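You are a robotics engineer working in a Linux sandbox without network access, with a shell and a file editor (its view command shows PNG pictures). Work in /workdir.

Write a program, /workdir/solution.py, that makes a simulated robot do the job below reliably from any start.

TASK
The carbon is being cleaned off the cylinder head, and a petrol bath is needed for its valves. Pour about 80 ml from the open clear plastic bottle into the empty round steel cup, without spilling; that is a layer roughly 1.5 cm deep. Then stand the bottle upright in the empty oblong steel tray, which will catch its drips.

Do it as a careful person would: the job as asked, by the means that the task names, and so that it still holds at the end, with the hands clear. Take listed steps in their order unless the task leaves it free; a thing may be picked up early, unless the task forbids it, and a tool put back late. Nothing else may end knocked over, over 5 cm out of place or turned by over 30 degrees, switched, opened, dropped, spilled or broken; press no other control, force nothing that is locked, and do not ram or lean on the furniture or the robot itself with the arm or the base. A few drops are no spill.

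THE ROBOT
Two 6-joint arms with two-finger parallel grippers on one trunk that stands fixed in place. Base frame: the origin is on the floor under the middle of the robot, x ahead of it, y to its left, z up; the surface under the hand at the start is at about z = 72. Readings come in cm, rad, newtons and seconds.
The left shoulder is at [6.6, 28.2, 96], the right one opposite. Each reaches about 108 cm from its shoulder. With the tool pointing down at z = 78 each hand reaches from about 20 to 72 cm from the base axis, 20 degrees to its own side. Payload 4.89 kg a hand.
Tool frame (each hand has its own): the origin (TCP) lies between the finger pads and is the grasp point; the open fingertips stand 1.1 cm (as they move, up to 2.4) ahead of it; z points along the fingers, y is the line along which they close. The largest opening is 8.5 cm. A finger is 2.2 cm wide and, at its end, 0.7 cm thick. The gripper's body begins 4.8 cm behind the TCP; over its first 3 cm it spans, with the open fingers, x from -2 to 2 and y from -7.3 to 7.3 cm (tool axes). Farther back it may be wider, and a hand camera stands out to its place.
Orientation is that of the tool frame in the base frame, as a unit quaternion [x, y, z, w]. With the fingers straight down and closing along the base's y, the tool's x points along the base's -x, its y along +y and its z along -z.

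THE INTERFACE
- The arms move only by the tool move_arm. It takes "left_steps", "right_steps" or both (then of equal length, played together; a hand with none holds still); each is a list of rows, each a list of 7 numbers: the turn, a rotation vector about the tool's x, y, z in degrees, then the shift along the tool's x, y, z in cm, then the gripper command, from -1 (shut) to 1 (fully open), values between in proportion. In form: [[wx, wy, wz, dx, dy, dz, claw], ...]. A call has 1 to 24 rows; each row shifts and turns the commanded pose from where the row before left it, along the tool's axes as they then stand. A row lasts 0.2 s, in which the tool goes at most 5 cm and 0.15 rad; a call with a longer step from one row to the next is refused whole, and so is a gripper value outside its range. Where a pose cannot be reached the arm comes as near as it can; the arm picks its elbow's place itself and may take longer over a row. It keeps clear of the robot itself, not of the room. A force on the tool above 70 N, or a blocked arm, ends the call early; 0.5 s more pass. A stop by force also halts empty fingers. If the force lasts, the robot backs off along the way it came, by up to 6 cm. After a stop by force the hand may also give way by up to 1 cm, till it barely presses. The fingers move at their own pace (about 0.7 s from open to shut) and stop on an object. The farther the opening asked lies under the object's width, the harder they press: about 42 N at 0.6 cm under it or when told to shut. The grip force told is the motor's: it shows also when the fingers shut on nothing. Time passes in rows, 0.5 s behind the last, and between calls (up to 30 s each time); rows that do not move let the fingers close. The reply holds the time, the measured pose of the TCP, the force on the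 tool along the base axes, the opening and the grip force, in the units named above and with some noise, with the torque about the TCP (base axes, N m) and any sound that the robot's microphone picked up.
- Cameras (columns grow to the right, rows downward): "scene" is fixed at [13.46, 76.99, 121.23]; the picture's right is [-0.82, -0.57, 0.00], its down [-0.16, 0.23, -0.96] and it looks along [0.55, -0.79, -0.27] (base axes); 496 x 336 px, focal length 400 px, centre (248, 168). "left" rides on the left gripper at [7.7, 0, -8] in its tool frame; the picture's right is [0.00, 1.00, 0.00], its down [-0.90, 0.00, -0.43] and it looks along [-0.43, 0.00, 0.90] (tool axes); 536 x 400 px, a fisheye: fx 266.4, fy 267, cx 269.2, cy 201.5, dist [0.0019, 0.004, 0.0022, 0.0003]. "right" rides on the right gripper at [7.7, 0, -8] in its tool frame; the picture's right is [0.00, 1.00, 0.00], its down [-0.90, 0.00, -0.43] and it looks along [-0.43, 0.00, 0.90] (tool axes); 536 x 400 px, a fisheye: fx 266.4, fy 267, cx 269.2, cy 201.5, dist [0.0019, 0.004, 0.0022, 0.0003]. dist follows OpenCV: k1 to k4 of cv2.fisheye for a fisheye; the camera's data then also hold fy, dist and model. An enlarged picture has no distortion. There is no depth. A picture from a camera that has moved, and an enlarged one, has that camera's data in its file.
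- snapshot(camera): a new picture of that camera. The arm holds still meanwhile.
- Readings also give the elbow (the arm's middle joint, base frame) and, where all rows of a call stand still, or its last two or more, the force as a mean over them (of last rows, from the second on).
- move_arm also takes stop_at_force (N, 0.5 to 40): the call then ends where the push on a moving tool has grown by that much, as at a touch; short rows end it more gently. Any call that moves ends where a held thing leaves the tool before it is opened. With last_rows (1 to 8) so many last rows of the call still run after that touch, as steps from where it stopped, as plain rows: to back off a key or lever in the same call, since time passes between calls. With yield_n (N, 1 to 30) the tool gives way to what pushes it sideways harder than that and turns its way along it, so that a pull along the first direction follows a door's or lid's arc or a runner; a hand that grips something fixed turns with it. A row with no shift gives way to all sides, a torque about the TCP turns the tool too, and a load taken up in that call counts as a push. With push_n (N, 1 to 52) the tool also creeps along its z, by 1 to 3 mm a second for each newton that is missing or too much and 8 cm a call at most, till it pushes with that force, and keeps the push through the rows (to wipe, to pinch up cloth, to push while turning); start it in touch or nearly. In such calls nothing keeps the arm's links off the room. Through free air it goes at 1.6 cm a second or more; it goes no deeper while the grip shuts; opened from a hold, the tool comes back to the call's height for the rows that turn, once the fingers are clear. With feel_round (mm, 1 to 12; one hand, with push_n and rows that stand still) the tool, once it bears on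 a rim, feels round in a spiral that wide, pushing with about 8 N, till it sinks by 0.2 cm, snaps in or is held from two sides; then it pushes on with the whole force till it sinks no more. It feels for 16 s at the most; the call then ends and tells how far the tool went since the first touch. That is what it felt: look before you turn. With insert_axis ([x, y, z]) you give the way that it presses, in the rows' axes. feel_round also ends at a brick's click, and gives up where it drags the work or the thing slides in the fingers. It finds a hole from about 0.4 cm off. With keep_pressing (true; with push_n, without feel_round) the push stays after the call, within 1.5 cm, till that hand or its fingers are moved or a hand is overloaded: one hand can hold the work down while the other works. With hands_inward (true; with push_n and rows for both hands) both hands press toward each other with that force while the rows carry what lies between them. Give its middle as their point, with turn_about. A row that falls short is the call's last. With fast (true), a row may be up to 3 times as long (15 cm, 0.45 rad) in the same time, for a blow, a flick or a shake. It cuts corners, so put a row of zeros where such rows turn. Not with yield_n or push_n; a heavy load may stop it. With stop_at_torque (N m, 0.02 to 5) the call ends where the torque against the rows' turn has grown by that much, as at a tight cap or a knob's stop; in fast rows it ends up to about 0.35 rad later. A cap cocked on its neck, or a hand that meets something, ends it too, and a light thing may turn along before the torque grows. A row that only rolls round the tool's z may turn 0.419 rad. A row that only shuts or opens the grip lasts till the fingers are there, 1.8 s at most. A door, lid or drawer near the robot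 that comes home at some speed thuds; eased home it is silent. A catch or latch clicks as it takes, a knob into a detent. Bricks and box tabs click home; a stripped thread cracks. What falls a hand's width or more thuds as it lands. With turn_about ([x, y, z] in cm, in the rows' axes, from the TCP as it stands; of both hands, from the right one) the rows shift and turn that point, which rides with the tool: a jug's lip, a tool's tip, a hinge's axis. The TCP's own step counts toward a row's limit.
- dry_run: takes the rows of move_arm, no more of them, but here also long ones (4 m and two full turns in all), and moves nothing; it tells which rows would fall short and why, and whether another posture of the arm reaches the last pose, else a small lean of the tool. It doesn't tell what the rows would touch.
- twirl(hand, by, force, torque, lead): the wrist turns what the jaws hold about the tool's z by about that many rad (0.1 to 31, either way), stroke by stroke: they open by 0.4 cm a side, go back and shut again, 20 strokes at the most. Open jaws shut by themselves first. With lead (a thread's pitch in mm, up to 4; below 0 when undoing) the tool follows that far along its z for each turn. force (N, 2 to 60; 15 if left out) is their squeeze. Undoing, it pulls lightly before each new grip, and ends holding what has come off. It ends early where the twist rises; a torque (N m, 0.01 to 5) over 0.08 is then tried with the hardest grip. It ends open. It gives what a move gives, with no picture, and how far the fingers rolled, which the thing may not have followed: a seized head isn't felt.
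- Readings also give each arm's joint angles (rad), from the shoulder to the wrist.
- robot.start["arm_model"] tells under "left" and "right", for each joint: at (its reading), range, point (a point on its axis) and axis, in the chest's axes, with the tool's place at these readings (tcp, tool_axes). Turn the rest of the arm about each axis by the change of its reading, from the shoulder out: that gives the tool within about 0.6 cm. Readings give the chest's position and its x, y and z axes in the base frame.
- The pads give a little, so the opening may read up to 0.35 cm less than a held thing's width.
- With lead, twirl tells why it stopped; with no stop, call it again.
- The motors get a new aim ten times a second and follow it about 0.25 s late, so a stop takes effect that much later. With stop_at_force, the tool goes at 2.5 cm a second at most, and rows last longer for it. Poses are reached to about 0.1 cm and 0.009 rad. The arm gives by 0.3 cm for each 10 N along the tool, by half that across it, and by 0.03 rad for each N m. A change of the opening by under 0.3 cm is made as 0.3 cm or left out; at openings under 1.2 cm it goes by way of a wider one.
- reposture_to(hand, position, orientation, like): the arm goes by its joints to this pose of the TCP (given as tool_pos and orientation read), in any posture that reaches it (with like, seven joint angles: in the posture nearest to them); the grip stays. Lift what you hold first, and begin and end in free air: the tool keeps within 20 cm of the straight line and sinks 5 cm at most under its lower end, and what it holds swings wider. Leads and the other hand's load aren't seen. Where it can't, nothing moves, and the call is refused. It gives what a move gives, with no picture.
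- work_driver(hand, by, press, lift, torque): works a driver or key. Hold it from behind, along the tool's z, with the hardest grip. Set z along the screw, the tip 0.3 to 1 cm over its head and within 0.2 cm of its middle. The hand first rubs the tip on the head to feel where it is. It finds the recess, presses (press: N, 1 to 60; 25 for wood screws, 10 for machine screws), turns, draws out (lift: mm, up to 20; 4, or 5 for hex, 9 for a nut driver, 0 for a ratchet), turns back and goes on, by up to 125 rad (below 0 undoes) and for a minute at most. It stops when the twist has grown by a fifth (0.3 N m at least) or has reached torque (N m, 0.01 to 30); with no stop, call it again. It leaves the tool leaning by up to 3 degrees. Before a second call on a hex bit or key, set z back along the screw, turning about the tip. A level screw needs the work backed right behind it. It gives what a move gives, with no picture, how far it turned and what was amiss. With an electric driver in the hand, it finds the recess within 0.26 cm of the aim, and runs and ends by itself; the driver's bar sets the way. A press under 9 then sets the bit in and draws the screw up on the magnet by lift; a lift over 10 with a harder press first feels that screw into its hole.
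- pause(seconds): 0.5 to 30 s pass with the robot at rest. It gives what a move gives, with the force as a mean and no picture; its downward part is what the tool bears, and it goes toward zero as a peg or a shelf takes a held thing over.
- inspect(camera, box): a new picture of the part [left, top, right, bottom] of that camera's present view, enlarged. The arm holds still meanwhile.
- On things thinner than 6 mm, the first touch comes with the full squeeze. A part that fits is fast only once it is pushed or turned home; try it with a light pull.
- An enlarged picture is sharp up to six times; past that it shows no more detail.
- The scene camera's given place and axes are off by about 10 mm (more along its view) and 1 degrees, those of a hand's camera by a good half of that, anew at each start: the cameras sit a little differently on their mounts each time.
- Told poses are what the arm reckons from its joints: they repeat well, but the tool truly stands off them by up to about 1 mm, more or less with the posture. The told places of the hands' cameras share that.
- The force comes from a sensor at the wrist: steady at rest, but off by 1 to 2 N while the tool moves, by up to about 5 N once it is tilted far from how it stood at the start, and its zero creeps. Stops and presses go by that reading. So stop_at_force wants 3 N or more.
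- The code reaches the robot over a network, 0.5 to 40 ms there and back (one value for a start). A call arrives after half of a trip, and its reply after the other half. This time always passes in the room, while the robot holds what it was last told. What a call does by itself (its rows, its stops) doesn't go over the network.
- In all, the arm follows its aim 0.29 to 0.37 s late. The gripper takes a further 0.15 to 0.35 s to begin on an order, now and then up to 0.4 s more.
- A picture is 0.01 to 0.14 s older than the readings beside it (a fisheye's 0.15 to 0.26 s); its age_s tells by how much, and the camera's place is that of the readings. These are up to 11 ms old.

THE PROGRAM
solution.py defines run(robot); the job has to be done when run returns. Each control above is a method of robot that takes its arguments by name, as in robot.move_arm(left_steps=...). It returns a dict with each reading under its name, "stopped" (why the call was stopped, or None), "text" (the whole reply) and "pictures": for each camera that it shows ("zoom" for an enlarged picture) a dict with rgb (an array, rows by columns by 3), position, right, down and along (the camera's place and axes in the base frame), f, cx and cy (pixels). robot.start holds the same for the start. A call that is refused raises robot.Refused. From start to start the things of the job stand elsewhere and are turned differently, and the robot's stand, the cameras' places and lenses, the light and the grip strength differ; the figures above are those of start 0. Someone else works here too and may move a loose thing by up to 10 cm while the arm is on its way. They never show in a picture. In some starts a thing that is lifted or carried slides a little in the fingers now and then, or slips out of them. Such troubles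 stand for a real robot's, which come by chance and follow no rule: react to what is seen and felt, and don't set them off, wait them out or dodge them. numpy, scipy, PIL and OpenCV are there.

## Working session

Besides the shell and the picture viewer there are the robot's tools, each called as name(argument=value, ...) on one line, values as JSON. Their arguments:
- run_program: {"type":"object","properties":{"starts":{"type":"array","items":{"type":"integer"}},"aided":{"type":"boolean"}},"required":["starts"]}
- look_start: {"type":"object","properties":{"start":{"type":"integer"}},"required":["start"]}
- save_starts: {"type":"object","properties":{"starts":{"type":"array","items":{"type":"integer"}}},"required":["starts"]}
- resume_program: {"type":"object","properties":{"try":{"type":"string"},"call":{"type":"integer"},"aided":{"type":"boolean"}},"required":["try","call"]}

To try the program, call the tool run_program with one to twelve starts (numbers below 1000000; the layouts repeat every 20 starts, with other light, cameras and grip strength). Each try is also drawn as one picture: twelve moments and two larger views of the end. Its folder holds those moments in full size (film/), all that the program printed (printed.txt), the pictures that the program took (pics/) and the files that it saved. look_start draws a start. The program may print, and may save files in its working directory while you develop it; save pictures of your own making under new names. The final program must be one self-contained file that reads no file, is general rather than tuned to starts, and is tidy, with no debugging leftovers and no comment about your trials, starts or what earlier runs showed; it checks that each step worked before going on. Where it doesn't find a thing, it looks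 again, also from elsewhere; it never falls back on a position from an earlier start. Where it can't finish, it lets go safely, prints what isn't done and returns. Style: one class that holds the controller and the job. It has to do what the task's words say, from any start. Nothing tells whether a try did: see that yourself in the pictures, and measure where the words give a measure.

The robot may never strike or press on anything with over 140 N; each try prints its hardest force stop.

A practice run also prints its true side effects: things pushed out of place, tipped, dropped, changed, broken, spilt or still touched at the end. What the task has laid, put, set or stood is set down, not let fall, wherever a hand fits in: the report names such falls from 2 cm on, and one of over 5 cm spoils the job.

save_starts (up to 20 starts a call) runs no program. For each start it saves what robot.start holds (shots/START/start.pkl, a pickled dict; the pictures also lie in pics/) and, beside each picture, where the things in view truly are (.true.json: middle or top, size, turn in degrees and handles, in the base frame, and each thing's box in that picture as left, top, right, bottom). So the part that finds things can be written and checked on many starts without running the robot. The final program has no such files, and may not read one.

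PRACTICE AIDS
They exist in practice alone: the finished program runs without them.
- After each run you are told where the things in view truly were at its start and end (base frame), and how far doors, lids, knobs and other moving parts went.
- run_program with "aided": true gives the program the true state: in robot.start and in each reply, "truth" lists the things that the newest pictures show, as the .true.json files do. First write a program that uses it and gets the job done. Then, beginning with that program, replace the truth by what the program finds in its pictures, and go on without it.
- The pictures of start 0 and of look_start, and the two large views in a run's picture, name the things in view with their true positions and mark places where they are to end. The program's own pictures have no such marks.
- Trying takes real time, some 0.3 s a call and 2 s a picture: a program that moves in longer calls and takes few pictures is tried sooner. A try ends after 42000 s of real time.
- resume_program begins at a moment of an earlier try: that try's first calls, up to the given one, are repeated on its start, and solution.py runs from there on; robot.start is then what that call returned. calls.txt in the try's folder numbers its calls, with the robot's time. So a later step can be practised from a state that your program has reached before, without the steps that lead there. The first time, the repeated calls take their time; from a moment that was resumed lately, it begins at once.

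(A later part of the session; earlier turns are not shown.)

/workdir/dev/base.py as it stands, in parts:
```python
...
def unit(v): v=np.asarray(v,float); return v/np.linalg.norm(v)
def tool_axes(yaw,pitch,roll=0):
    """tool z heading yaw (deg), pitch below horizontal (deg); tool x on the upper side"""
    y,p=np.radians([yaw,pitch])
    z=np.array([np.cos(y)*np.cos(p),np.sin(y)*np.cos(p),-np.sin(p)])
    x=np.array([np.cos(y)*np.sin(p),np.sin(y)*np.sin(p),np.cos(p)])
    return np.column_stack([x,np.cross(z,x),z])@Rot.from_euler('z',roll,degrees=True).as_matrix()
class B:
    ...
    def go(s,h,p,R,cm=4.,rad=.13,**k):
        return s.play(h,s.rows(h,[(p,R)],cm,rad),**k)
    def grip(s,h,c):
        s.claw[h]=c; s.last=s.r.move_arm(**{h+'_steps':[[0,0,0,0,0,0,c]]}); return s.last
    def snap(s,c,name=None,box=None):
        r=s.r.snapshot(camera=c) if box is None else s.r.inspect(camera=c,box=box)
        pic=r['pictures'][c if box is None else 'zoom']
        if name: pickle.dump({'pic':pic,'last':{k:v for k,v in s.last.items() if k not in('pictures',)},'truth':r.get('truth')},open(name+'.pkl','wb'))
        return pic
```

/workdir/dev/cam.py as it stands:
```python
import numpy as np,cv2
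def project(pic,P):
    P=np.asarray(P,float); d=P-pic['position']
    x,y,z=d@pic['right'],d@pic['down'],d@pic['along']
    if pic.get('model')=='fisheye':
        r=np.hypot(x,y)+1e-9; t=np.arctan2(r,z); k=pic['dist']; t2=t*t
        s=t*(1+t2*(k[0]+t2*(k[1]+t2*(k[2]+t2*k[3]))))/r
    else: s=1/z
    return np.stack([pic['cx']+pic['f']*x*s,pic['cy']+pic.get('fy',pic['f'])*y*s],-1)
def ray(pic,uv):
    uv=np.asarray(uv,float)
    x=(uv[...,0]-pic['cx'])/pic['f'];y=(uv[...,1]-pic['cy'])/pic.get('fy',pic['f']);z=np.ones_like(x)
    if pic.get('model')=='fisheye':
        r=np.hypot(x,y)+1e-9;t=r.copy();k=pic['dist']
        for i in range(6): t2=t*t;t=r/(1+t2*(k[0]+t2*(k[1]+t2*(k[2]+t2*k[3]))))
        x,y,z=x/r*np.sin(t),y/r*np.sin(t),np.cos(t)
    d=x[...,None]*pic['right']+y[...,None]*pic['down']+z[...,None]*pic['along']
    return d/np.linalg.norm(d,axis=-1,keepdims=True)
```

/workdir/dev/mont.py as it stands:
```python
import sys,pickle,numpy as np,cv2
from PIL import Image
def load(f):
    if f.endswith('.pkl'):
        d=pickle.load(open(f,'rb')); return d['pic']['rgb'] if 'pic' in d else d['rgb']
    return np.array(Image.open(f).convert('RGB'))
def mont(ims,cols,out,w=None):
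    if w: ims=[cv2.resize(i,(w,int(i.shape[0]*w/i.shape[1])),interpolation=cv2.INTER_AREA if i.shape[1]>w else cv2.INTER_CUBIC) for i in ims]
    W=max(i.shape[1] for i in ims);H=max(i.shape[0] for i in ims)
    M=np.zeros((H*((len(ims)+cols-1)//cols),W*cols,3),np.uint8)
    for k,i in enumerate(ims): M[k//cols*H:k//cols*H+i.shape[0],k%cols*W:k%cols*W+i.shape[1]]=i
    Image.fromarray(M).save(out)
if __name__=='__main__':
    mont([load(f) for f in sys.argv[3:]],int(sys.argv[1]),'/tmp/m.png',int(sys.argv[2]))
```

run_program(starts=[0], aided=true)

```text
start 0: the program ran to its end; ended at 28 s after 21 calls; force stops 0; side effects: petrol bottle is still touched; picture: runs/003_start0/film.png
truly, at the start (base frame, cm): petrol bottle middle [96.6, 21.1, 101.0], turned -90.0 degrees; steel rinsing cup middle [65.2, 29.7, 75.8], turned -21.0 degrees; wash tray top [51.0, -11.0, 72.3], turned -88.0 degrees; cylinder head middle [85.0, 18.3, 96.0], turned -90.0 degrees; T-handle scraper middle [83.2, 4.9, 91.4], turned 177.0 degrees; steel wash tray middle [51.0, -11.0, 74.1], turned -90.0 degrees; bottle cap middle [50.0, 33.0, 72.8], turned -90.0 degrees; cream-handled pick middle [83.5, 2.3, 91.3], turned -6.0 degrees; narrow oily rag middle [81.7, -15.4, 90.1], its own corners [[74.1, -16.5, 88.7], [81.2, -23.1, 89.6], [88.7, -14.7, 92.1], [81.3, -8.1, 91.6]], 76% lying open; small rag middle [79.8, -25.3, 89.8], its own corners [[73.7, -22.3, 89.1], [75.9, -29.7, 87.7], [85.9, -28.4, 90.9], [84.0, -20.5, 90.1]], 79% lying open
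truly, at the end (base frame, cm): petrol bottle middle [55.3, 24.9, 97.2], turned -88.0 degrees; steel rinsing cup middle [65.2, 29.7, 75.8], turned -21.0 degrees; wash tray top [51.0, -11.0, 72.3], turned -88.0 degrees; steel wash tray middle [51.0, -11.0, 74.1], turned -90.0 degrees; bottle cap middle [50.0, 33.0, 72.8], turned -90.0 degrees; cylinder head middle [85.1, 18.3, 96.0], turned -91.0 degrees; T-handle scraper middle [83.2, 4.9, 91.4], turned 177.0 degrees; large intake valve middle [45.9, 43.0, 72.8], turned -90.0 degrees; cream-handled pick middle [83.5, 2.3, 91.3], turned -6.0 degrees; narrow oily rag middle [81.7, -15.4, 90.1], its own corners [[74.1, -16.5, 88.7], [81.2, -23.1, 89.6], [88.7, -14.7, 92.1], [81.3, -8.1, 91.6]], 76% lying open; small exhaust valve middle [45.9, 49.0, 72.7], turned -90.0 degrees; small rag middle [79.8, -25.3, 89.8], its own corners [[73.7, -22.3, 89.1], [75.9, -29.7, 87.7], [85.9, -28.4, 90.9], [84.0, -20.5, 90.1]], 79% lying open; low wooden stool middle [88.2, 14.3, 81.5], turned -90.0 degrees
-0.01, -0.25] w 5.95 5.7 None []
23.0 [60.14, 27.95, 116.38] [-0.113, -0.148, 0.0, 1.868, -0.122, -1.292, -0.075] F [-0.1, 1.4, -1.1] [-0.06, 0.0, -0.23] w 5.95 5.9 None []
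24.9 [55.02, 24.97, 99.95] [-0.017, -0.087, 0.0, 2.272, 0.351, -1.384, -0.049] F [-0.3, 1.6, -1.0] [-0.06, 0.03, -0.24] w 5.95 5.8 None []
27.6 [49.98, -4.99, 99.98] [-0.005, 0.269, 0.0, 2.063, 0.768, -0.168, 0.009] F [0.4, 0.1, 3.1] [-0.42, 0.25, 0.18] w 8.52 0.1 None []
[{'name': 'petrol bottle', 'centre': [55.3, 24.9, 97.2], 'size': [6.3, 6.3, 20.0], 'yaw': -88.0, 'tilt': 1, 'foot_top_z': [87.1, 107.3]}, {'name': 'steel rinsing cup', 'centre': [65.2, 29.7, 75.8], 'size': [9.2, 9.0, 7.5], 'yaw': -21.0, 'tilt': 0, 'foot_top_z': [72.0, 79.5]}, {'name': 'wash tray', 'top': [51.0, -11.0, 72.3], 'size': [15.0, 26.0], 'yaw': -88.0}, {'name': 'steel wash tray', 'centre': [51.0, -11.0, 74.1], 'size': [18.8, 30.0, 4.2], 'yaw': -90.0, 'tilt': 0, 'foot_top_z': [72.0, 76.2]}, {'name': 'bottle cap', 'centre': [50.0, 33.0, 72.8], 'size': [3.2, 3.2, 1.7], 'yaw': -90.0, 'tilt': 0, 'foot_top_z': [72.0, 73.7]}, {'name': 'cylinder head', 'centre': [85.1, 18.3, 96.0], 'size': [17.8, 21.5, 10.0], 'yaw': -91.0, 'tilt': 0, 'foot_top_z': [91.0, 101.0]}, {'name': 'T-handle scraper', 'centre': [83.2, 4.9, 91.4], 'size': [20.6, 10.0, 1.2], 'yaw': 177.0, 'tilt': 1, 'foot_top_z': [90.6, 92.2]}, {'name': 'large intake valve', 'centre': [45.9, 43.0, 72.8], 'size': [2.8, 2.8, 7.8], 'yaw': -90.0, 'tilt': 82, 'foot_top_z': [70.9, 74.7]}, {'name': 'cream-handled pick', 'centre': [83.5, 2.3, 91.3], 'size': [10.0, 0.9, 0.9], 'yaw': -6.0, 'tilt': 18, 'foot_top_z': [90.7, 92.0]}, {'name': 'narrow oily rag', 'centre': [81.7, -15.4, 90.1], 'corners': [[88.7, -14.7, 92.1], [81.3, -8.1, 91.6], [74.1, -16.5, 88.7], [81.2, -23.1, 89.6]], 'top_z': 92.4, 'own_corners': [[74.1, -16.5, 88.7], [81.2, -23.1, 89.6], [88.7, -14.7, 92.1], [81.3, -8.1, 91.6]], 'lies_open': 0.76}, {'name': 'small exhaust valve', 'centre': [45.9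, 49.0, 72.7], 'size': [2.4, 2.4, 7.8], 'yaw': -90.0, 'tilt': 83, 'foot_top_z': [71.1, 74.4]}, {'name': 'small rag', 'centre': [79.8, -25.3, 89.8], 'corners': [[85.9, -28.4, 90.9], [84.0, -20.5, 90.1], [73.7, -22.3, 89.1], [75.9, -29.7, 87.7]], 'top_z': 91.6, 'own_corners': [[73.7, -22.3, 89.1], [75.9, -29.7, 87.7], [85.9, -28.4, 90.9], [84.0, -20.5, 90.1]], 'lies_open': 0.79}, {'name': 'low wooden stool', 'centre': [88.2, 14.3, 81.5], 'size': [28.2, 28.0, 19.0], 'yaw': -90.0, 'tilt': 0, 'foot_top_z': [72.0, 91.0]}]
```

```bash
cd /workdir; head -n -1 runs/003_start0/printed.txt | cut -c1-260; python3 dev/mont.py 4 400 runs/003_start0/[a-h].pkl
```

```text
2.1 [44.99, -34.99, 120.01] [-0.169, -0.269, 0.0, 1.655, 1.386, 1.567, -0.169] F [-0.4, 0.4, -0.4] [-0.06, -0.05, 0.0] w 8.52 0.0 None []
6.2 [69.97, 25.97, 116.0] [-0.035, 0.106, 0.0, 1.625, -0.11, -1.368, -0.056] F [-0.2, 2.0, 0.0] [-0.08, 0.0, -0.29] w 8.52 0.0 None []
7.8 [85.21, 23.14, 108.67] [0.024, 0.513, 0.0, 1.279, -0.04, -1.428, -0.038] F [-0.7, 1.7, 0.2] [-0.08, 0.01, -0.27] w 8.52 0.0 None []
9.7 [89.92, 22.34, 105.35] [0.037, 0.651, 0.0, 1.138, -0.047, -1.436, -0.031] F [0.2, 1.7, 0.3] [-0.06, 0.08, -0.28] w 8.52 0.1 None []
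11.4 [96.36, 21.1, 103.73] [0.049, 0.857, 0.0, 0.81, -0.192, -1.443, -0.038] F [-5.3, 2.4, 9.4] [-0.07, 1.07, -0.32] w 8.52 0.0 None []
13.7 [96.46, 21.13, 103.76] [0.051, 0.859, 0.0, 0.803, -0.197, -1.449, -0.035] F [-0.1, 1.1, 1.4] [-0.09, 0.04, -0.26] w 6.05 3.6 stopped in row 1 (left hand): the held thing left the tool; the commanded pose is now the measured one []
15.2 [96.51, 21.15, 103.77] [0.049, 0.859, 0.0, 0.805, -0.194, -1.449, -0.035] F [-0.3, 1.7, 0.4] [-0.05, 0.02, -0.27] w 6.07 6.4 None []
17.4 [96.5, 21.02, 116.48] [0.051, 0.883, 0.0, 0.443, -0.51, -1.45, -0.031] F [-0.6, 1.5, -1.0] [-0.05, -0.01, -0.24] w 5.95 5.9 None []
18.9 [96.51, 21.03, 116.49] [0.051, 0.883, 0.0, 0.443, -0.51, -1.45, -0.031] F [-0.4, 1.6, -1.2] [-0.06, -0.01, -0.25] w 5.95 5.7 None []
23.0 [60.14, 27.95, 116.38] [-0.113, -0.148, 0.0, 1.868, -0.122, -1.292, -0.075] F [-0.1, 1.4, -1.1] [-0.06, 0.0, -0.23] w 5.95 5.9 None []
24.9 [55.02, 24.97, 99.95] [-0.017, -0.087, 0.0, 2.272, 0.351, -1.384, -0.049] F [-0.3, 1.6, -1.0] [-0.06, 0.03, -0.24] w 5.95 5.8 None []
27.6 [49.98, -4.99, 99.98] [-0.005, 0.269, 0.0, 2.063, 0.768, -0.168, 0.009] F [0.4, 0.1, 3.1] [-0.42, 0.25, 0.18] w 8.52 0.1 None []
```

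View /tmp/m.png

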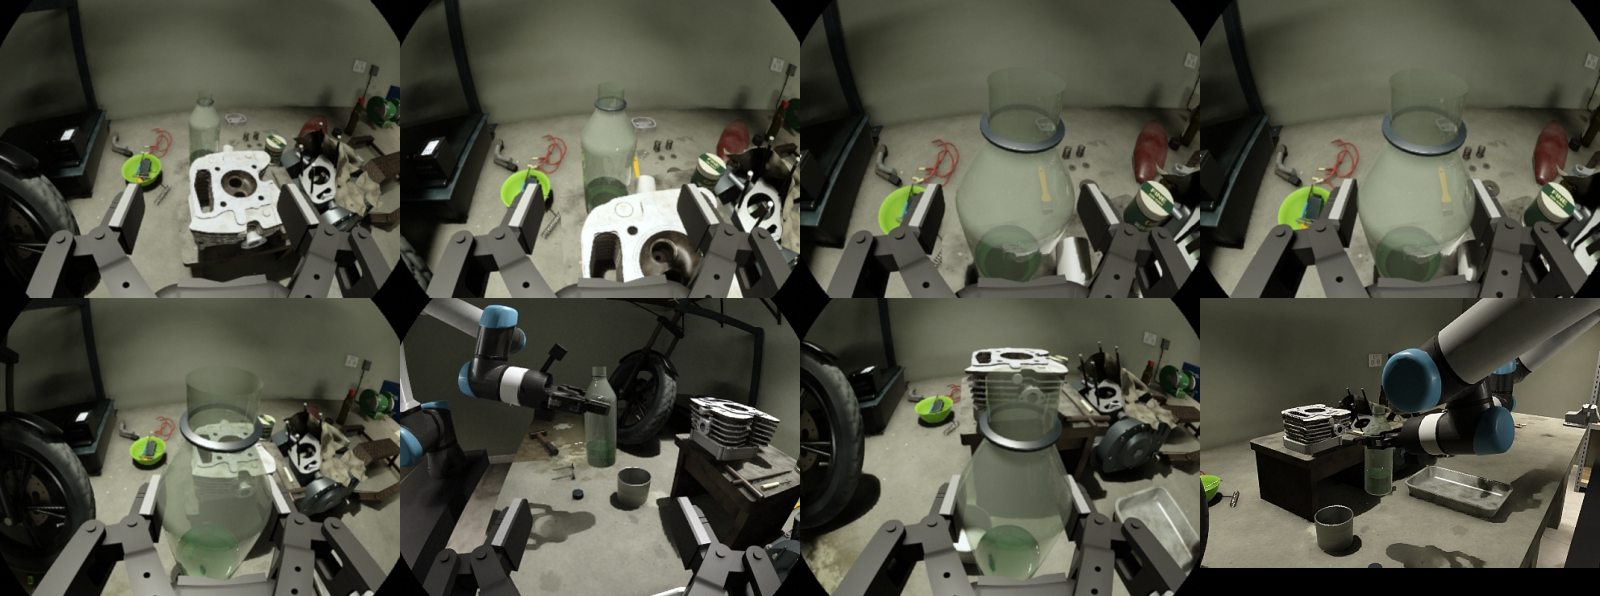

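```bash
cd /workdir; cat > /tmp/t.py <<'E'
import sys; sys.path.insert(0,'/workdir/dev')
from cam import *; from base import *; from mont import *
d=pickle.load(open('runs/003_start0/f.pkl','rb')); pic=d['pic']; l=d['last']
p=np.array(l['left_tool_pos']);R=Rot.from_quat(l['left_orientation']).as_matrix()
# rectify onto the tool's xz plane: 25 px/cm
z,x=np.meshgrid(np.arange(-32,8,1/30),np.arange(13,-14,-1/30))
P=p+x[...,None]*R[:,0]+z[...,None]*R[:,2]
uv=project(pic,P).astype(np.float32)
im=cv2.remap(pic['rgb'],uv[...,0],uv[...,1],cv2.INTER_CUBIC)
im=(255*(im/255.)**.5).astype(np.uint8)
for zz in range(-30,8,5):
    for xx in range(-10,12,5): cv2.drawMarker(im,(int((zz+32)*30),int((13-xx)*30)),(255,0,0),cv2.MARKER_CROSS,8)
mont([im],1,'/tmp/m.png',900)
E
python3 /tmp/t.py
```

```text
(no output)
```

View /tmp/m.png

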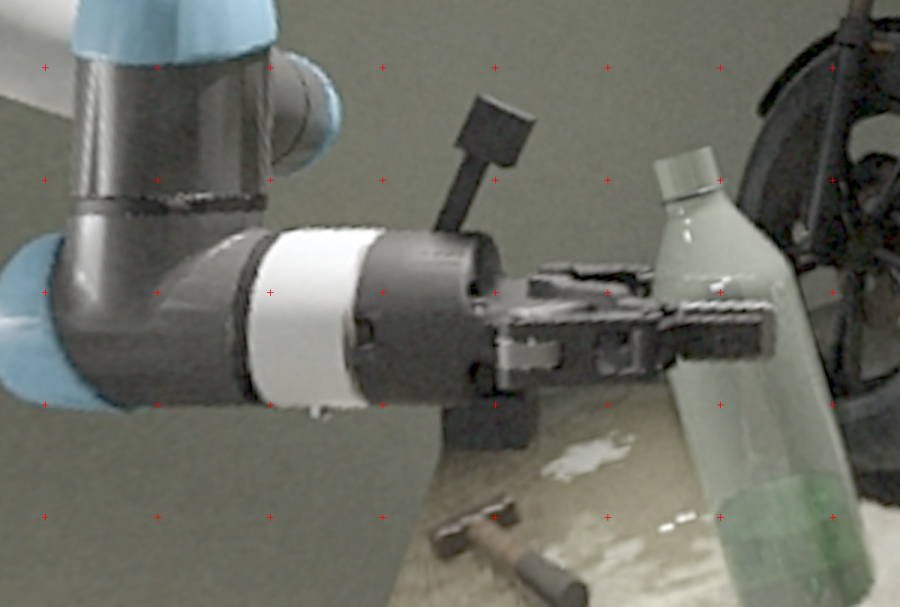

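```bash
cd /workdir; cat >> dev/base.py <<'E'
def brief(r,h='left',n=''):
    print(n,r['clock'],r[h+'_tool_pos'],r[h+'_joint angles'],'F',r[h+'_contact_force'],r[h+'_moment'],'w',r[h+'_grip_width'],r[h+'_gripper_force'],r['stopped'],[l for l in r['text'].split('\n') if ':' not in l or 'reach' in l or 'sound' in l or 'heard' in l])
def quat(R): return [float(v) for v in Rot.from_matrix(R).as_quat()]
def project(pic,P):
    P=np.asarray(P,float); d=P-pic['position']
    x,y,z=d@pic['right'],d@pic['down'],d@pic['along']
    if pic.get('model')=='fisheye':
        r=np.hypot(x,y)+1e-9; t=np.arctan2(r,z); k=pic['dist']; t2=t*t
        s=t*(1+t2*(k[0]+t2*(k[1]+t2*(k[2]+t2*k[3]))))/r
    else: s=1/z
    return np.stack([pic['cx']+pic['f']*x*s,pic['cy']+pic.get('fy',pic['f'])*y*s],-1)
def boxat(pic,P,half):
    u,v=project(pic,P); H,W=pic['rgb'].shape[:2]
    u=np.clip(u,half,W-half);v=np.clip(v,half,H-half)
    return [int(u-half),int(v-half),int(u+half),int(v+half)]
def inhand(b,n=''):
    r=b.r.snapshot(camera='left'); T={t['name']:t for t in r['truth']}
    p,R=b.pose('left'); t=T.get('petrol bottle')
    print('   inhand',n,None if t is None else ((R.T@(np.array(t['centre'])-p)).round(2),t['tilt'],t['centre']),'cup',T.get('steel rinsing cup',{}).get('centre'))
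    return r
E
cat > dev/e3.py <<'E'
def run(robot):
    b=B(robot)
    T={t['name']:t for t in robot.start['truth']}
    bot=np.array(T['petrol bottle']['centre']);cup=np.array(T['steel rinsing cup']['centre'])
    W={56.11:5.6,56.35:5.2,55.0:4.6,49.17:0}.get(robot.start['left_tool_pos'][0],5.6)
    r=b.go('right',[45,-25,120],tool_axes(0,90,180))
    al=20;R=tool_axes(-10,al)
    b.last=r=robot.reposture_to(hand='left',position=[70,26,116],orientation=quat(R),like=[0,.3,0,1.5,0,-1.57,0])
    g=np.array([bot[0],bot[1],103.8])
    brief(b.go('left',g-R[:,2]*7,R))
    brief(b.go('left',g,R,cm=1.5))
    for w in [6.2,5.9,5.6,5.2,4.6,0]:
        if w>=W: b.grip('left',2*w/8.5-1); b.last=robot.pause(seconds=.6); brief(b.last,n=w)
    inhand(b)
    brief(b.go('left',g+[0,0,12],R,cm=2)); inhand(b)
    brief(b.go('left',[cup[0]-4,cup[1]+7,116],R,cm=3)); inhand(b)
    bt=np.array([np.cos(np.radians(al)),0,-np.sin(np.radians(al))])
    def pose(th,h):
        roll=np.degrees(np.arccos(np.cos(np.radians(th))/bt[0]))
        Q=tool_axes(-5,0,roll); ax=Q@bt; d=unit([ax[0],ax[1],0]); dn=unit(-np.array([0,0,1.])+ax*ax[2])
        lip=np.array([cup[0],cup[1],79.5+h])-d*1.0
        return lip-1.25*dn-7.2*ax,Q
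    brief(b.go('left',*pose(21,22),cm=3))
    # observer
    Ro=tool_axes(70,78,180); look=Ro@unit([-.43,0,.9]); cp=np.array([cup[0],cup[1],78])-look*27
    brief(b.go('right',cp-Ro@[7.7,0,-8],Ro),'right')
    p0=b.snap('right','r0'); bx=boxat(p0,cup+[0,0,3],80)
    brief(b.go('left',*pose(60,9),cm=2,rad=.1))
    for th,h in [(70,6),(74,5),(77,4.5),(80,4),(82,3.7),(84,3.5),(86,3.3),(88,3.1),(90,3)]:
        b.go('left',*pose(th,h),cm=.5,rad=.015); b.last=robot.pause(seconds=1); brief(b.last,n=th)
        r=inhand(b); pickle.dump({'pic':r['pictures']['left'],'last':{k:v for k,v in r.items() if k!='pictures'}},open(f'l{th}.pkl','wb'))
        b.snap('right',f'r{th}',bx)
    brief(b.go('left',*pose(65,8),cm=1,rad=.06)); b.snap('right','r99',bx); b.snap('left','l99')
    brief(b.go('left',*pose(21,22),cm=3)); inhand(b)
    b.go('right',[45,-40,120],tool_axes(0,90,180))
    tray=np.array(T['wash tray']['top']);R=tool_axes(-45,al)
    brief(b.go('left',tray+[0,0,28],R,cm=3)); inhand(b)
    brief(b.go('left',tray+[0,0,14.5],R,cm=2))
    brief(b.go('left',tray+[0,0,11],R,cm=.3,stop_at_force=4)); inhand(b)
    b.grip('left',1);p,R=b.pose('left')
    brief(b.go('left',p-R[:,2]*10,R,cm=2));brief(b.go('left',p-R[:,2]*10+[0,0,15],R,cm=3))
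E
cat dev/base.py dev/e3.py > solution.py
```

```text
(no output)
```

run_program(starts=[0,6], aided=true)

```text
start 0: the program ran to its end; ended at 81 s after 69 calls; force stops 0; side effects: rinse cup was pushed out of place; picture: runs/004_start0/film.png
truly, at the start (base frame, cm): petrol bottle middle [96.6, 21.1, 101.0], turned -90.0 degrees; steel rinsing cup middle [65.2, 29.7, 75.8], turned -21.0 degrees; wash tray top [51.0, -11.0, 72.3], turned -88.0 degrees; cylinder head middle [85.0, 18.3, 96.0], turned -90.0 degrees; T-handle scraper middle [83.2, 4.9, 91.4], turned 177.0 degrees; steel wash tray middle [51.0, -11.0, 74.1], turned -90.0 degrees; bottle cap middle [50.0, 33.0, 72.8], turned -90.0 degrees; cream-handled pick middle [83.5, 2.3, 91.3], turned -6.0 degrees; narrow oily rag middle [81.7, -15.4, 90.1], its own corners [[74.1, -16.5, 88.7], [81.2, -23.1, 89.6], [88.7, -14.7, 92.1], [81.3, -8.1, 91.6]], 76% lying open; small rag middle [79.8, -25.3, 89.8], its own corners [[73.7, -22.3, 89.1], [75.9, -29.7, 87.7], [85.9, -28.4, 90.9], [84.0, -20.5, 90.1]], 79% lying open
truly, at the end (base frame, cm): petrol bottle middle [50.7, -10.5, 82.4], turned -122.0 degrees; steel rinsing cup middle [67.6, 21.4, 75.8], turned -12.0 degrees; wash tray top [51.0, -11.0, 72.3], turned -89.0 degrees; steel wash tray middle [51.0, -11.0, 74.1], turned -90.0 degrees; T-handle scraper middle [83.2, 4.9, 91.4], turned 177.0 degrees; cream-handled pick middle [83.5, 2.3, 91.3], turned -6.0 degrees; narrow oily rag middle [81.7, -15.4, 90.1], its own corners [[74.1, -16.5, 88.7], [81.2, -23.1, 89.6], [88.7, -14.7, 92.1], [81.3, -8.1, 91.6]], 76% lying open; small rag middle [79.8, -25.3, 89.8], its own corners [[73.7, -22.3, 89.1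], [75.9, -29.7, 87.7], [85.9, -28.4, 90.9], [84.0, -20.5, 90.1]], 79% lying open; split pin middle [72.7, 10.5, 72.1], turned -152.0 degrees
truly, parts that move: scooter wheel turns from 0 (shut) to 360 (open) degrees: 0 at the start, 0 to 0 on the way, 0 at the end
3.0]) cup [67.6, 21.4, 75.8]
84 50.8 [68.68, 37.24, 83.53] [-0.288, 0.607, 0.0, 2.222, 1.258, -1.192, -1.461] F [0.0, 1.9, -1.0] [-0.08, 0.04, -0.32] w 5.83 11.6 None []
   inhand  (array([-2.69,  0.02,  1.08]), 84, [70.0, 39.8, 83.2]) cup [67.6, 21.4, 75.8]
86 53.6 [68.75, 37.09, 83.52] [-0.281, 0.607, 0.0, 2.22, 1.253, -1.204, -1.503] F [0.0, 2.1, -0.6] [-0.05, 0.1, -0.36] w 5.83 11.1 None []
   inhand  (array([-2.62,  0.03,  1.03]), 86, [70.0, 39.6, 83.3]) cup [67.6, 21.4, 75.8]
88 56.3 [68.67, 37.19, 83.64] [-0.283, 0.607, 0.0, 2.224, 1.262, -1.203, -1.531] F [-0.4, 2.2, -0.8] [-0.06, 0.06, -0.36] w 5.83 11.6 None []
   inhand  (array([-2.71,  0.03,  1.  ]), 88, [69.9, 39.8, 83.5]) cup [67.6, 21.4, 75.8]
90 59.1 [68.67, 37.2, 83.78] [-0.283, 0.602, 0.0, 2.224, 1.255, -1.203, -1.574] F [-0.2, 2.3, -1.0] [-0.07, 0.02, -0.37] w 5.83 11.9 None []
   inhand  (array([-2.7 , -0.01,  1.  ]), 90, [69.9, 39.8, 83.8]) cup [67.6, 21.4, 75.8]
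 61.4 [68.84, 36.79, 85.54] [-0.272, 0.555, 0.0, 2.218, 1.201, -1.211, -1.108] F [-0.2, 2.2, -1.7] [-0.1, -0.04, -0.35] w 5.83 11.8 None []
 63.6 [69.85, 30.81, 95.31] [-0.11, 0.34, 0.0, 2.133, 0.902, -1.372, -0.11] F [-0.2, 2.3, -1.5] [-0.04, -0.02, -0.38] w 5.83 11.4 None []
   inhand  (array([-2.64, -0.09,  1.02]), 21, [70.9, 31.1, 92.7]) cup [67.6, 21.4, 75.8]
 71.7 [51.12, -10.98, 100.37] [0.614, 0.328, 0.0, 1.724, 0.129, -1.41, -0.054] F [-1.1, 0.2, -0.1] [0.08, 0.07, 0.06] w 5.81 10.4 None []
   inhand  (array([-2.72, -0.06,  0.92]), 3, [51.1, -10.9, 97.5]) cup [67.6, 21.4, 75.8]
 73.7 [50.97, -10.93, 86.86] [0.616, 0.522, 0.0, 1.859, 0.461, -1.415, -0.063] F [-1.0, -0.1, 0.1] [0.13, 0.07, 0.1] w 5.81 10.5 None []
STOP stopped in row 7 (left hand): the force on the tool changed by as much as was asked; the commanded pose now lies on the row's line, as far along as the tool got
 75.7 [51.06, -10.96, 85.37] [0.616, 0.552, 0.0, 1.862, 0.494, -1.415, -0.061] F [-1.4, 0.6, 0.4] [0.05, 0.06, 0.07] w 5.81 10.6 stopped in row 7 (left hand): the force on the tool changed by as much as was asked; the commanded pose now lies on the row's line, as far along as the tool got []
   inhand  (array([-2.71, -0.06,  0.95]), 3, [51.1, -10.9, 82.5]) cup [67.6, 21.4, 75.8]
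 79.0 [44.32, -4.34, 88.77] [0.572, 0.318, 0.0, 2.121, 0.508, -1.372, -0.073] F [-1.3, -0.7, 0.6] [0.11, 0.01, 0.18] w 8.52 0.0 None []
 80.8 [44.34, -4.34, 103.92] [0.574, 0.077, 0.0, 1.936, 0.082, -1.374, -0.073] F [-1.5, 0.2, 0.3] [0.01, -0.03, 0.09] w 8.52 0.0 None []

start 6: the program ran to its end; ended at 83 s after 71 calls; force stops 0; side effects: split pin tipped; split pin was pushed out of place; rinse cup was pushed out of place; picture: runs/004_start6/film.png
truly, at the start (base frame, cm): petrol bottle middle [96.6, 21.1, 101.0], turned -90.0 degrees; steel rinsing cup middle [66.7, 17.9, 75.8], turned -62.0 degrees; wash tray top [51.0, -11.0, 72.3], turned -88.0 degrees; cylinder head middle [85.0, 18.3, 96.0], turned -90.0 degrees
truly, at the end (base frame, cm): petrol bottle middle [47.6, -7.8, 82.4], turned -120.0 degrees; steel rinsing cup middle [67.4, 10.1, 75.8], turned 21.0 degrees; wash tray top [51.0, -11.0, 72.3], turned -89.0 degrees; steel wash tray middle [51.0, -11.0, 74.1], turned -90.0 degrees; T-handle scraper middle [83.2, 4.9, 91.4], turned 177.0 degrees; cream-handled pick middle [83.5, 2.3, 91.3], turned -6.0 degrees; narrow oily rag middle [81.7, -15.4, 90.1], its own corners [[74.1, -16.5, 88.7], [81.2, -23.1, 89.6], [88.7, -14.7, 92.1], [81.3, -8.1, 91.6]], 76% lying open; small rag middle [79.8, -25.3, 89.8], its own corners [[73.7, -22.3, 89.1], [75.9, -29.7, 87.7], [85.9, -28.4, 90.9], [84.0, -20.5, 90.1]], 79% lying open
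81, [70.4, 27.9, 82.9]) cup [67.4, 10.1, 75.8]
84 54.3 [70.18, 25.42, 83.51] [0.026, 0.649, 0.0, 2.107, 1.187, -1.506, -1.464] F [3.0, 1.5, -3.9] [-0.15, -0.34, -0.16] w 5.6 19.5 None []
   inhand  (array([-2.5 ,  0.05, -0.1 ]), 83, [70.3, 27.9, 83.2]) cup [67.4, 10.1, 75.8]
86 57.1 [70.18, 25.41, 83.57] [0.026, 0.648, 0.0, 2.107, 1.183, -1.506, -1.494] F [2.7, 1.8, -3.8] [-0.14, -0.34, -0.21] w 5.6 19.6 None []
   inhand  (array([-2.51,  0.08, -0.  ]), 85, [70.4, 27.9, 83.3]) cup [67.4, 10.1, 75.8]
88 60.0 [70.16, 25.37, 83.6] [0.031, 0.648, 0.0, 2.105, 1.18, -1.518, -1.534] F [3.3, 1.2, -3.8] [-0.13, -0.32, -0.13] w 5.6 19.7 None []
   inhand  (array([-2.54,  0.11, -0.07]), 88, [70.3, 27.9, 83.4]) cup [67.4, 10.1, 75.8]
90 62.8 [70.21, 25.31, 83.7] [0.028, 0.646, 0.0, 2.105, 1.182, -1.51, -1.567] F [3.5, 1.6, -4.3] [-0.12, -0.41, -0.19] w 5.6 19.3 None []
   inhand  (array([-2.5 ,  0.09, -0.03]), 89, [70.4, 27.8, 83.6]) cup [67.4, 10.1, 75.8]
 65.0 [70.32, 25.1, 85.58] [0.033, 0.6, 0.0, 2.103, 1.131, -1.513, -1.11] F [2.6, 1.7, -4.1] [-0.16, -0.39, -0.2] w 5.6 18.9 None []
 67.3 [71.16, 18.92, 95.25] [0.18, 0.438, 0.0, 1.974, 0.838, -1.665, -0.112] F [-0.1, 2.8, -5.8] [-0.13, -0.52, -0.28] w 5.6 19.0 None []
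   inhand  (array([-2.56,  0.01, -0.07]), 6, [71.1, 19.2, 92.7]) cup [67.4, 10.1, 75.8]
 74.4 [51.0, -10.95, 100.41] [0.614, 0.326, 0.0, 1.73, 0.136, -1.408, -0.061] F [3.3, 0.5, -2.6] [-0.22, 0.04, -0.29] w 5.6 18.9 None []
   inhand  (array([-2.57, -0.03, -0.02]), 21, [50.4, -10.3, 98.0]) cup [67.4, 10.1, 75.8]
 76.4 [51.0, -11.04, 86.7] [0.616, 0.527, 0.0, 1.85, 0.45, -1.407, -0.056] F [3.7, -0.2, -2.6] [-0.17, 0.07, -0.27] w 5.6 18.6 None []
STOP stopped in row 8 (left hand): the force on the tool changed by as much as was asked; the commanded pose now lies on the row's line, as far along as the tool got
 78.7 [51.08, -11.11, 84.94] [0.62, 0.56, 0.0, 1.855, 0.49, -1.421, -0.052] F [4.9, 0.0, -1.3] [-0.18, 0.09, -0.39] w 5.6 18.9 stopped in row 8 (left hand): the force on the tool changed by as much as was asked; the commanded pose now lies on the row's line, as far along as the tool got []
   inhand  (array([-2.61,  0.04, -0.02]), 21, [50.4, -10.5, 82.5]) cup [67.4, 10.1, 75.8]
 81.7 [44.26, -4.43, 88.4] [0.578, 0.326, 0.0, 2.124, 0.522, -1.381, -0.066] F [3.9, -0.3, -1.4] [-0.12, 0.1, -0.3] w 8.52 0.0 None []
 83.3 [44.39, -4.35, 103.39] [0.574, 0.082, 0.0, 1.944, 0.096, -1.379, -0.068] F [4.7, 0.4, -2.4] [-0.26, 0.05, -0.42] w 8.52 0.0 None []
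```

```bash
cd /workdir; for r in 004_start0 004_start6; do head -24 runs/$r/printed.txt | cut -c1-190 | sed 's/\[[-0-9., ]*0.0,[-0-9., ]*\] F/F/'; echo; done
```

```text
 7.6 [90.11, 22.1, 106.13] F [-0.6, 1.7, 0.6] [-0.09, 0.05, -0.24] w 8.52 0.0 None []
 9.2 [96.55, 21.11, 103.84] F [-0.3, 1.9, 0.2] [-0.11, 0.01, -0.29] w 8.52 0.1 None []
6.2 11.6 [96.55, 21.12, 103.8] F [-0.5, 1.3, 0.4] [-0.09, 0.04, -0.22] w 6.24 0.1 None []
5.9 14.1 [96.54, 21.12, 103.82] F [-0.8, 1.6, 0.8] [-0.07, 0.07, -0.25] w 6.0 6.0 None []
5.6 16.3 [96.53, 21.12, 103.84] F [-1.1, 1.4, 0.9] [-0.08, 0.05, -0.22] w 5.81 13.1 None []
   inhand  (array([-2.61, -0.03,  1.13]), 0, [96.7, 21.1, 101.0]) cup [65.2, 29.7, 75.8]
 18.2 [96.65, 21.05, 115.72] F [-0.2, 1.9, -1.3] [-0.09, -0.01, -0.29] w 5.81 13.1 None []
   inhand  (array([-2.6 , -0.07,  1.09]), 0, [96.8, 21.1, 112.9]) cup [65.2, 29.7, 75.8]
 21.5 [61.12, 36.7, 116.08] F [-0.2, 1.4, -0.9] [-0.07, 0.02, -0.23] w 5.81 12.5 None []
   inhand  (array([-2.59, -0.01,  1.02]), 0, [61.2, 36.7, 113.3]) cup [65.2, 29.7, 75.8]
 23.7 [69.69, 30.6, 95.24] F [0.0, 1.9, -0.3] [-0.01, 0.17, -0.32] w 5.81 12.2 None []
 27.5 [62.68, 22.9, 93.07] F [-0.2, -0.7, 0.0] [0.09, -0.02, 0.02] w 8.52 0.1 None []
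 30.2 [68.93, 36.62, 86.02] F [-0.3, 1.8, -0.6] [-0.08, 0.1, -0.29] w 5.81 12.8 None []
70 35.5 [68.86, 37.12, 84.88] F [-2.5, 5.0, 20.2] [-0.42, 1.23, -0.55] w 5.76 8.3 None []
   inhand  (array([-2.66, -0.03,  1.05]), 69, [70.1, 39.5, 83.9]) cup [65.1, 30.0, 76.1]
74 39.0 [68.77, 37.47, 84.84] F [-9.1, 15.6, 46.5] [-0.52, 3.49, -1.37] w 5.76 7.6 None []
   inhand  (array([-2.65, -0.07,  1.09]), 74, [70.1, 39.9, 84.1]) cup [65.0, 30.4, 76.6]
77 42.1 [68.87, 36.8, 81.86] F [0.2, 2.1, -1.2] [-0.05, 0.02, -0.35] w 5.83 11.5 None []
   inhand  (array([-2.65, -0.  ,  1.03]), 78, [70.1, 39.3, 81.3]) cup [67.6, 21.4, 75.8]
80 45.3 [68.76, 37.13, 83.44] F [0.0, 2.5, -1.2] [-0.07, 0.03, -0.41] w 5.83 11.4 None []
   inhand  (array([-2.61, -0.05,  1.02]), 80, [70.0, 39.6, 83.0]) cup [67.6, 21.4, 75.8]
82 48.0 [68.78, 37.28, 83.4] F [0.0, 2.1, -0.8] [-0.07, 0.07, -0.35] w 5.83 10.8 None []
   inhand  (array([-2.65,  0.01,  1.  ]), 82, [70.0, 39.8, 83.0]) cup [67.6, 21.4, 75.8]
84 50.8 [68.68, 37.24, 83.53] F [0.0, 1.9, -1.0] [-0.08, 0.04, -0.32] w 5.83 11.6 None []

 8.0 [89.99, 22.28, 106.24] F [2.6, 1.2, -2.3] [-0.14, -0.15, -0.14] w 8.52 0.1 None []
 10.4 [96.68, 21.03, 103.83] F [2.3, 2.3, -3.3] [-0.21, -0.29, -0.29] w 8.52 0.1 None []
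6.2 12.9 [96.68, 21.03, 103.84] F [2.5, 2.7, -3.2] [-0.21, -0.27, -0.3] w 6.24 0.1 None []
5.9 15.4 [96.66, 21.05, 103.85] F [2.3, 2.5, -2.5] [-0.24, -0.21, -0.32] w 5.95 12.4 None []
5.6 18.0 [96.67, 21.08, 103.84] F [2.2, 1.5, 0.4] [-0.19, -0.2, -0.18] w 5.84 9.5 None []
5.2 20.9 [96.67, 21.03, 103.87] F [2.2, 2.0, 0.0] [-0.2, -0.23, -0.22] w 5.68 19.8 None []
   inhand  (array([-2.69,  0.04,  1.  ]), 0, [96.7, 21.0, 101.0]) cup [66.7, 17.9, 75.8]
 22.7 [96.66, 21.18, 115.72] F [2.9, 2.0, -4.4] [-0.21, -0.26, -0.28] w 5.6 23.0 None []
   inhand  (array([-2.73, -0.03,  1.03]), 1, [96.7, 21.2, 112.8]) cup [66.7, 17.9, 75.8]
 25.8 [62.68, 24.77, 116.01] F [3.2, 0.9, -3.5] [-0.11, -0.13, -0.13] w 5.6 22.5 None []
   inhand  (array([-2.76, -0.02,  0.92]), 1, [62.6, 24.8, 113.1]) cup [66.7, 17.9, 75.8]
 28.1 [71.15, 19.02, 95.23] F [-2.7, 3.2, -2.0] [-0.03, -0.2, -0.18] w 5.6 19.5 None []
 31.3 [64.29, 11.01, 93.28] F [0.2, -0.3, 1.0] [0.02, 0.03, -0.03] w 8.52 0.1 None []
 33.8 [70.69, 24.67, 85.99] F [2.7, 1.2, -3.3] [-0.15, -0.26, -0.14] w 5.6 19.2 None []
70 38.6 [70.4, 25.36, 84.84] F [1.1, 4.1, 14.2] [-0.6, 0.82, -0.47] w 5.56 17.9 None []
   inhand  (array([-2.56,  0.08, -0.07]), 68, [70.5, 27.7, 83.8]) cup [66.6, 18.2, 76.0]
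74 42.2 [70.28, 25.66, 84.73] F [-1.6, 15.0, 40.7] [-0.45, 2.64, -1.12] w 5.53 16.2 None []
   inhand  (array([-2.59,  0.06, -0.01]), 73, [70.5, 28.1, 83.9]) cup [66.4, 18.5, 76.6]
77 45.5 [70.4, 25.0, 82.02] F [2.2, 1.7, -4.2] [-0.13, -0.42, -0.17] w 5.6 19.7 None []
   inhand  (array([-2.49,  0.08, -0.01]), 77, [70.6, 27.4, 81.4]) cup [67.4, 10.1, 75.8]
80 48.7 [70.26, 25.42, 83.43] F [2.5, 1.4, -4.0] [-0.16, -0.37, -0.15] w 5.6 19.7 None []
   inhand  (array([-2.54,  0.06, -0.07]), 79, [70.4, 27.9, 82.9]) cup [67.4, 10.1, 75.8]
82 51.5 [70.27, 25.45, 83.41] F [2.8, 1.8, -3.5] [-0.14, -0.29, -0.22] w 5.6 19.5 None []
   inhand  (array([-2.5 ,  0.13, -0.09]), 81, [70.4, 27.9, 82.9]) cup [67.4, 10.1, 75.8]
```

View /workdir/runs/004_start0/film.png

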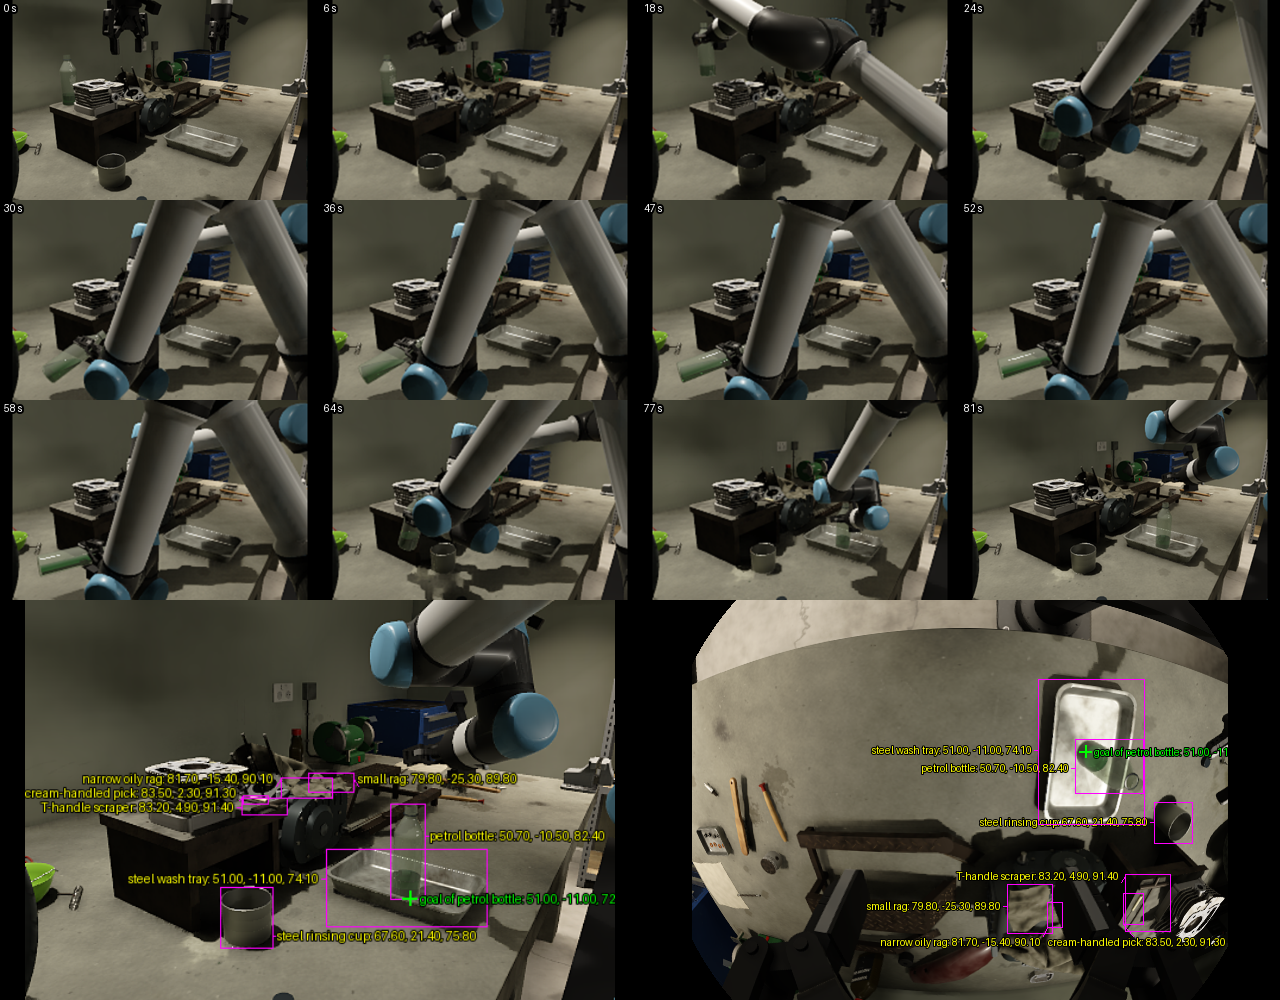

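```bash
cd /workdir/runs; python3 ../dev/mont.py 4 400 004_start0/r70.pkl 004_start0/r86.pkl 004_start0/r90.pkl 004_start0/r99.pkl 004_start0/l70.pkl 004_start0/l84.pkl 004_start0/l90.pkl 004_start6/l90.pkl
```

```text
(no output)
```

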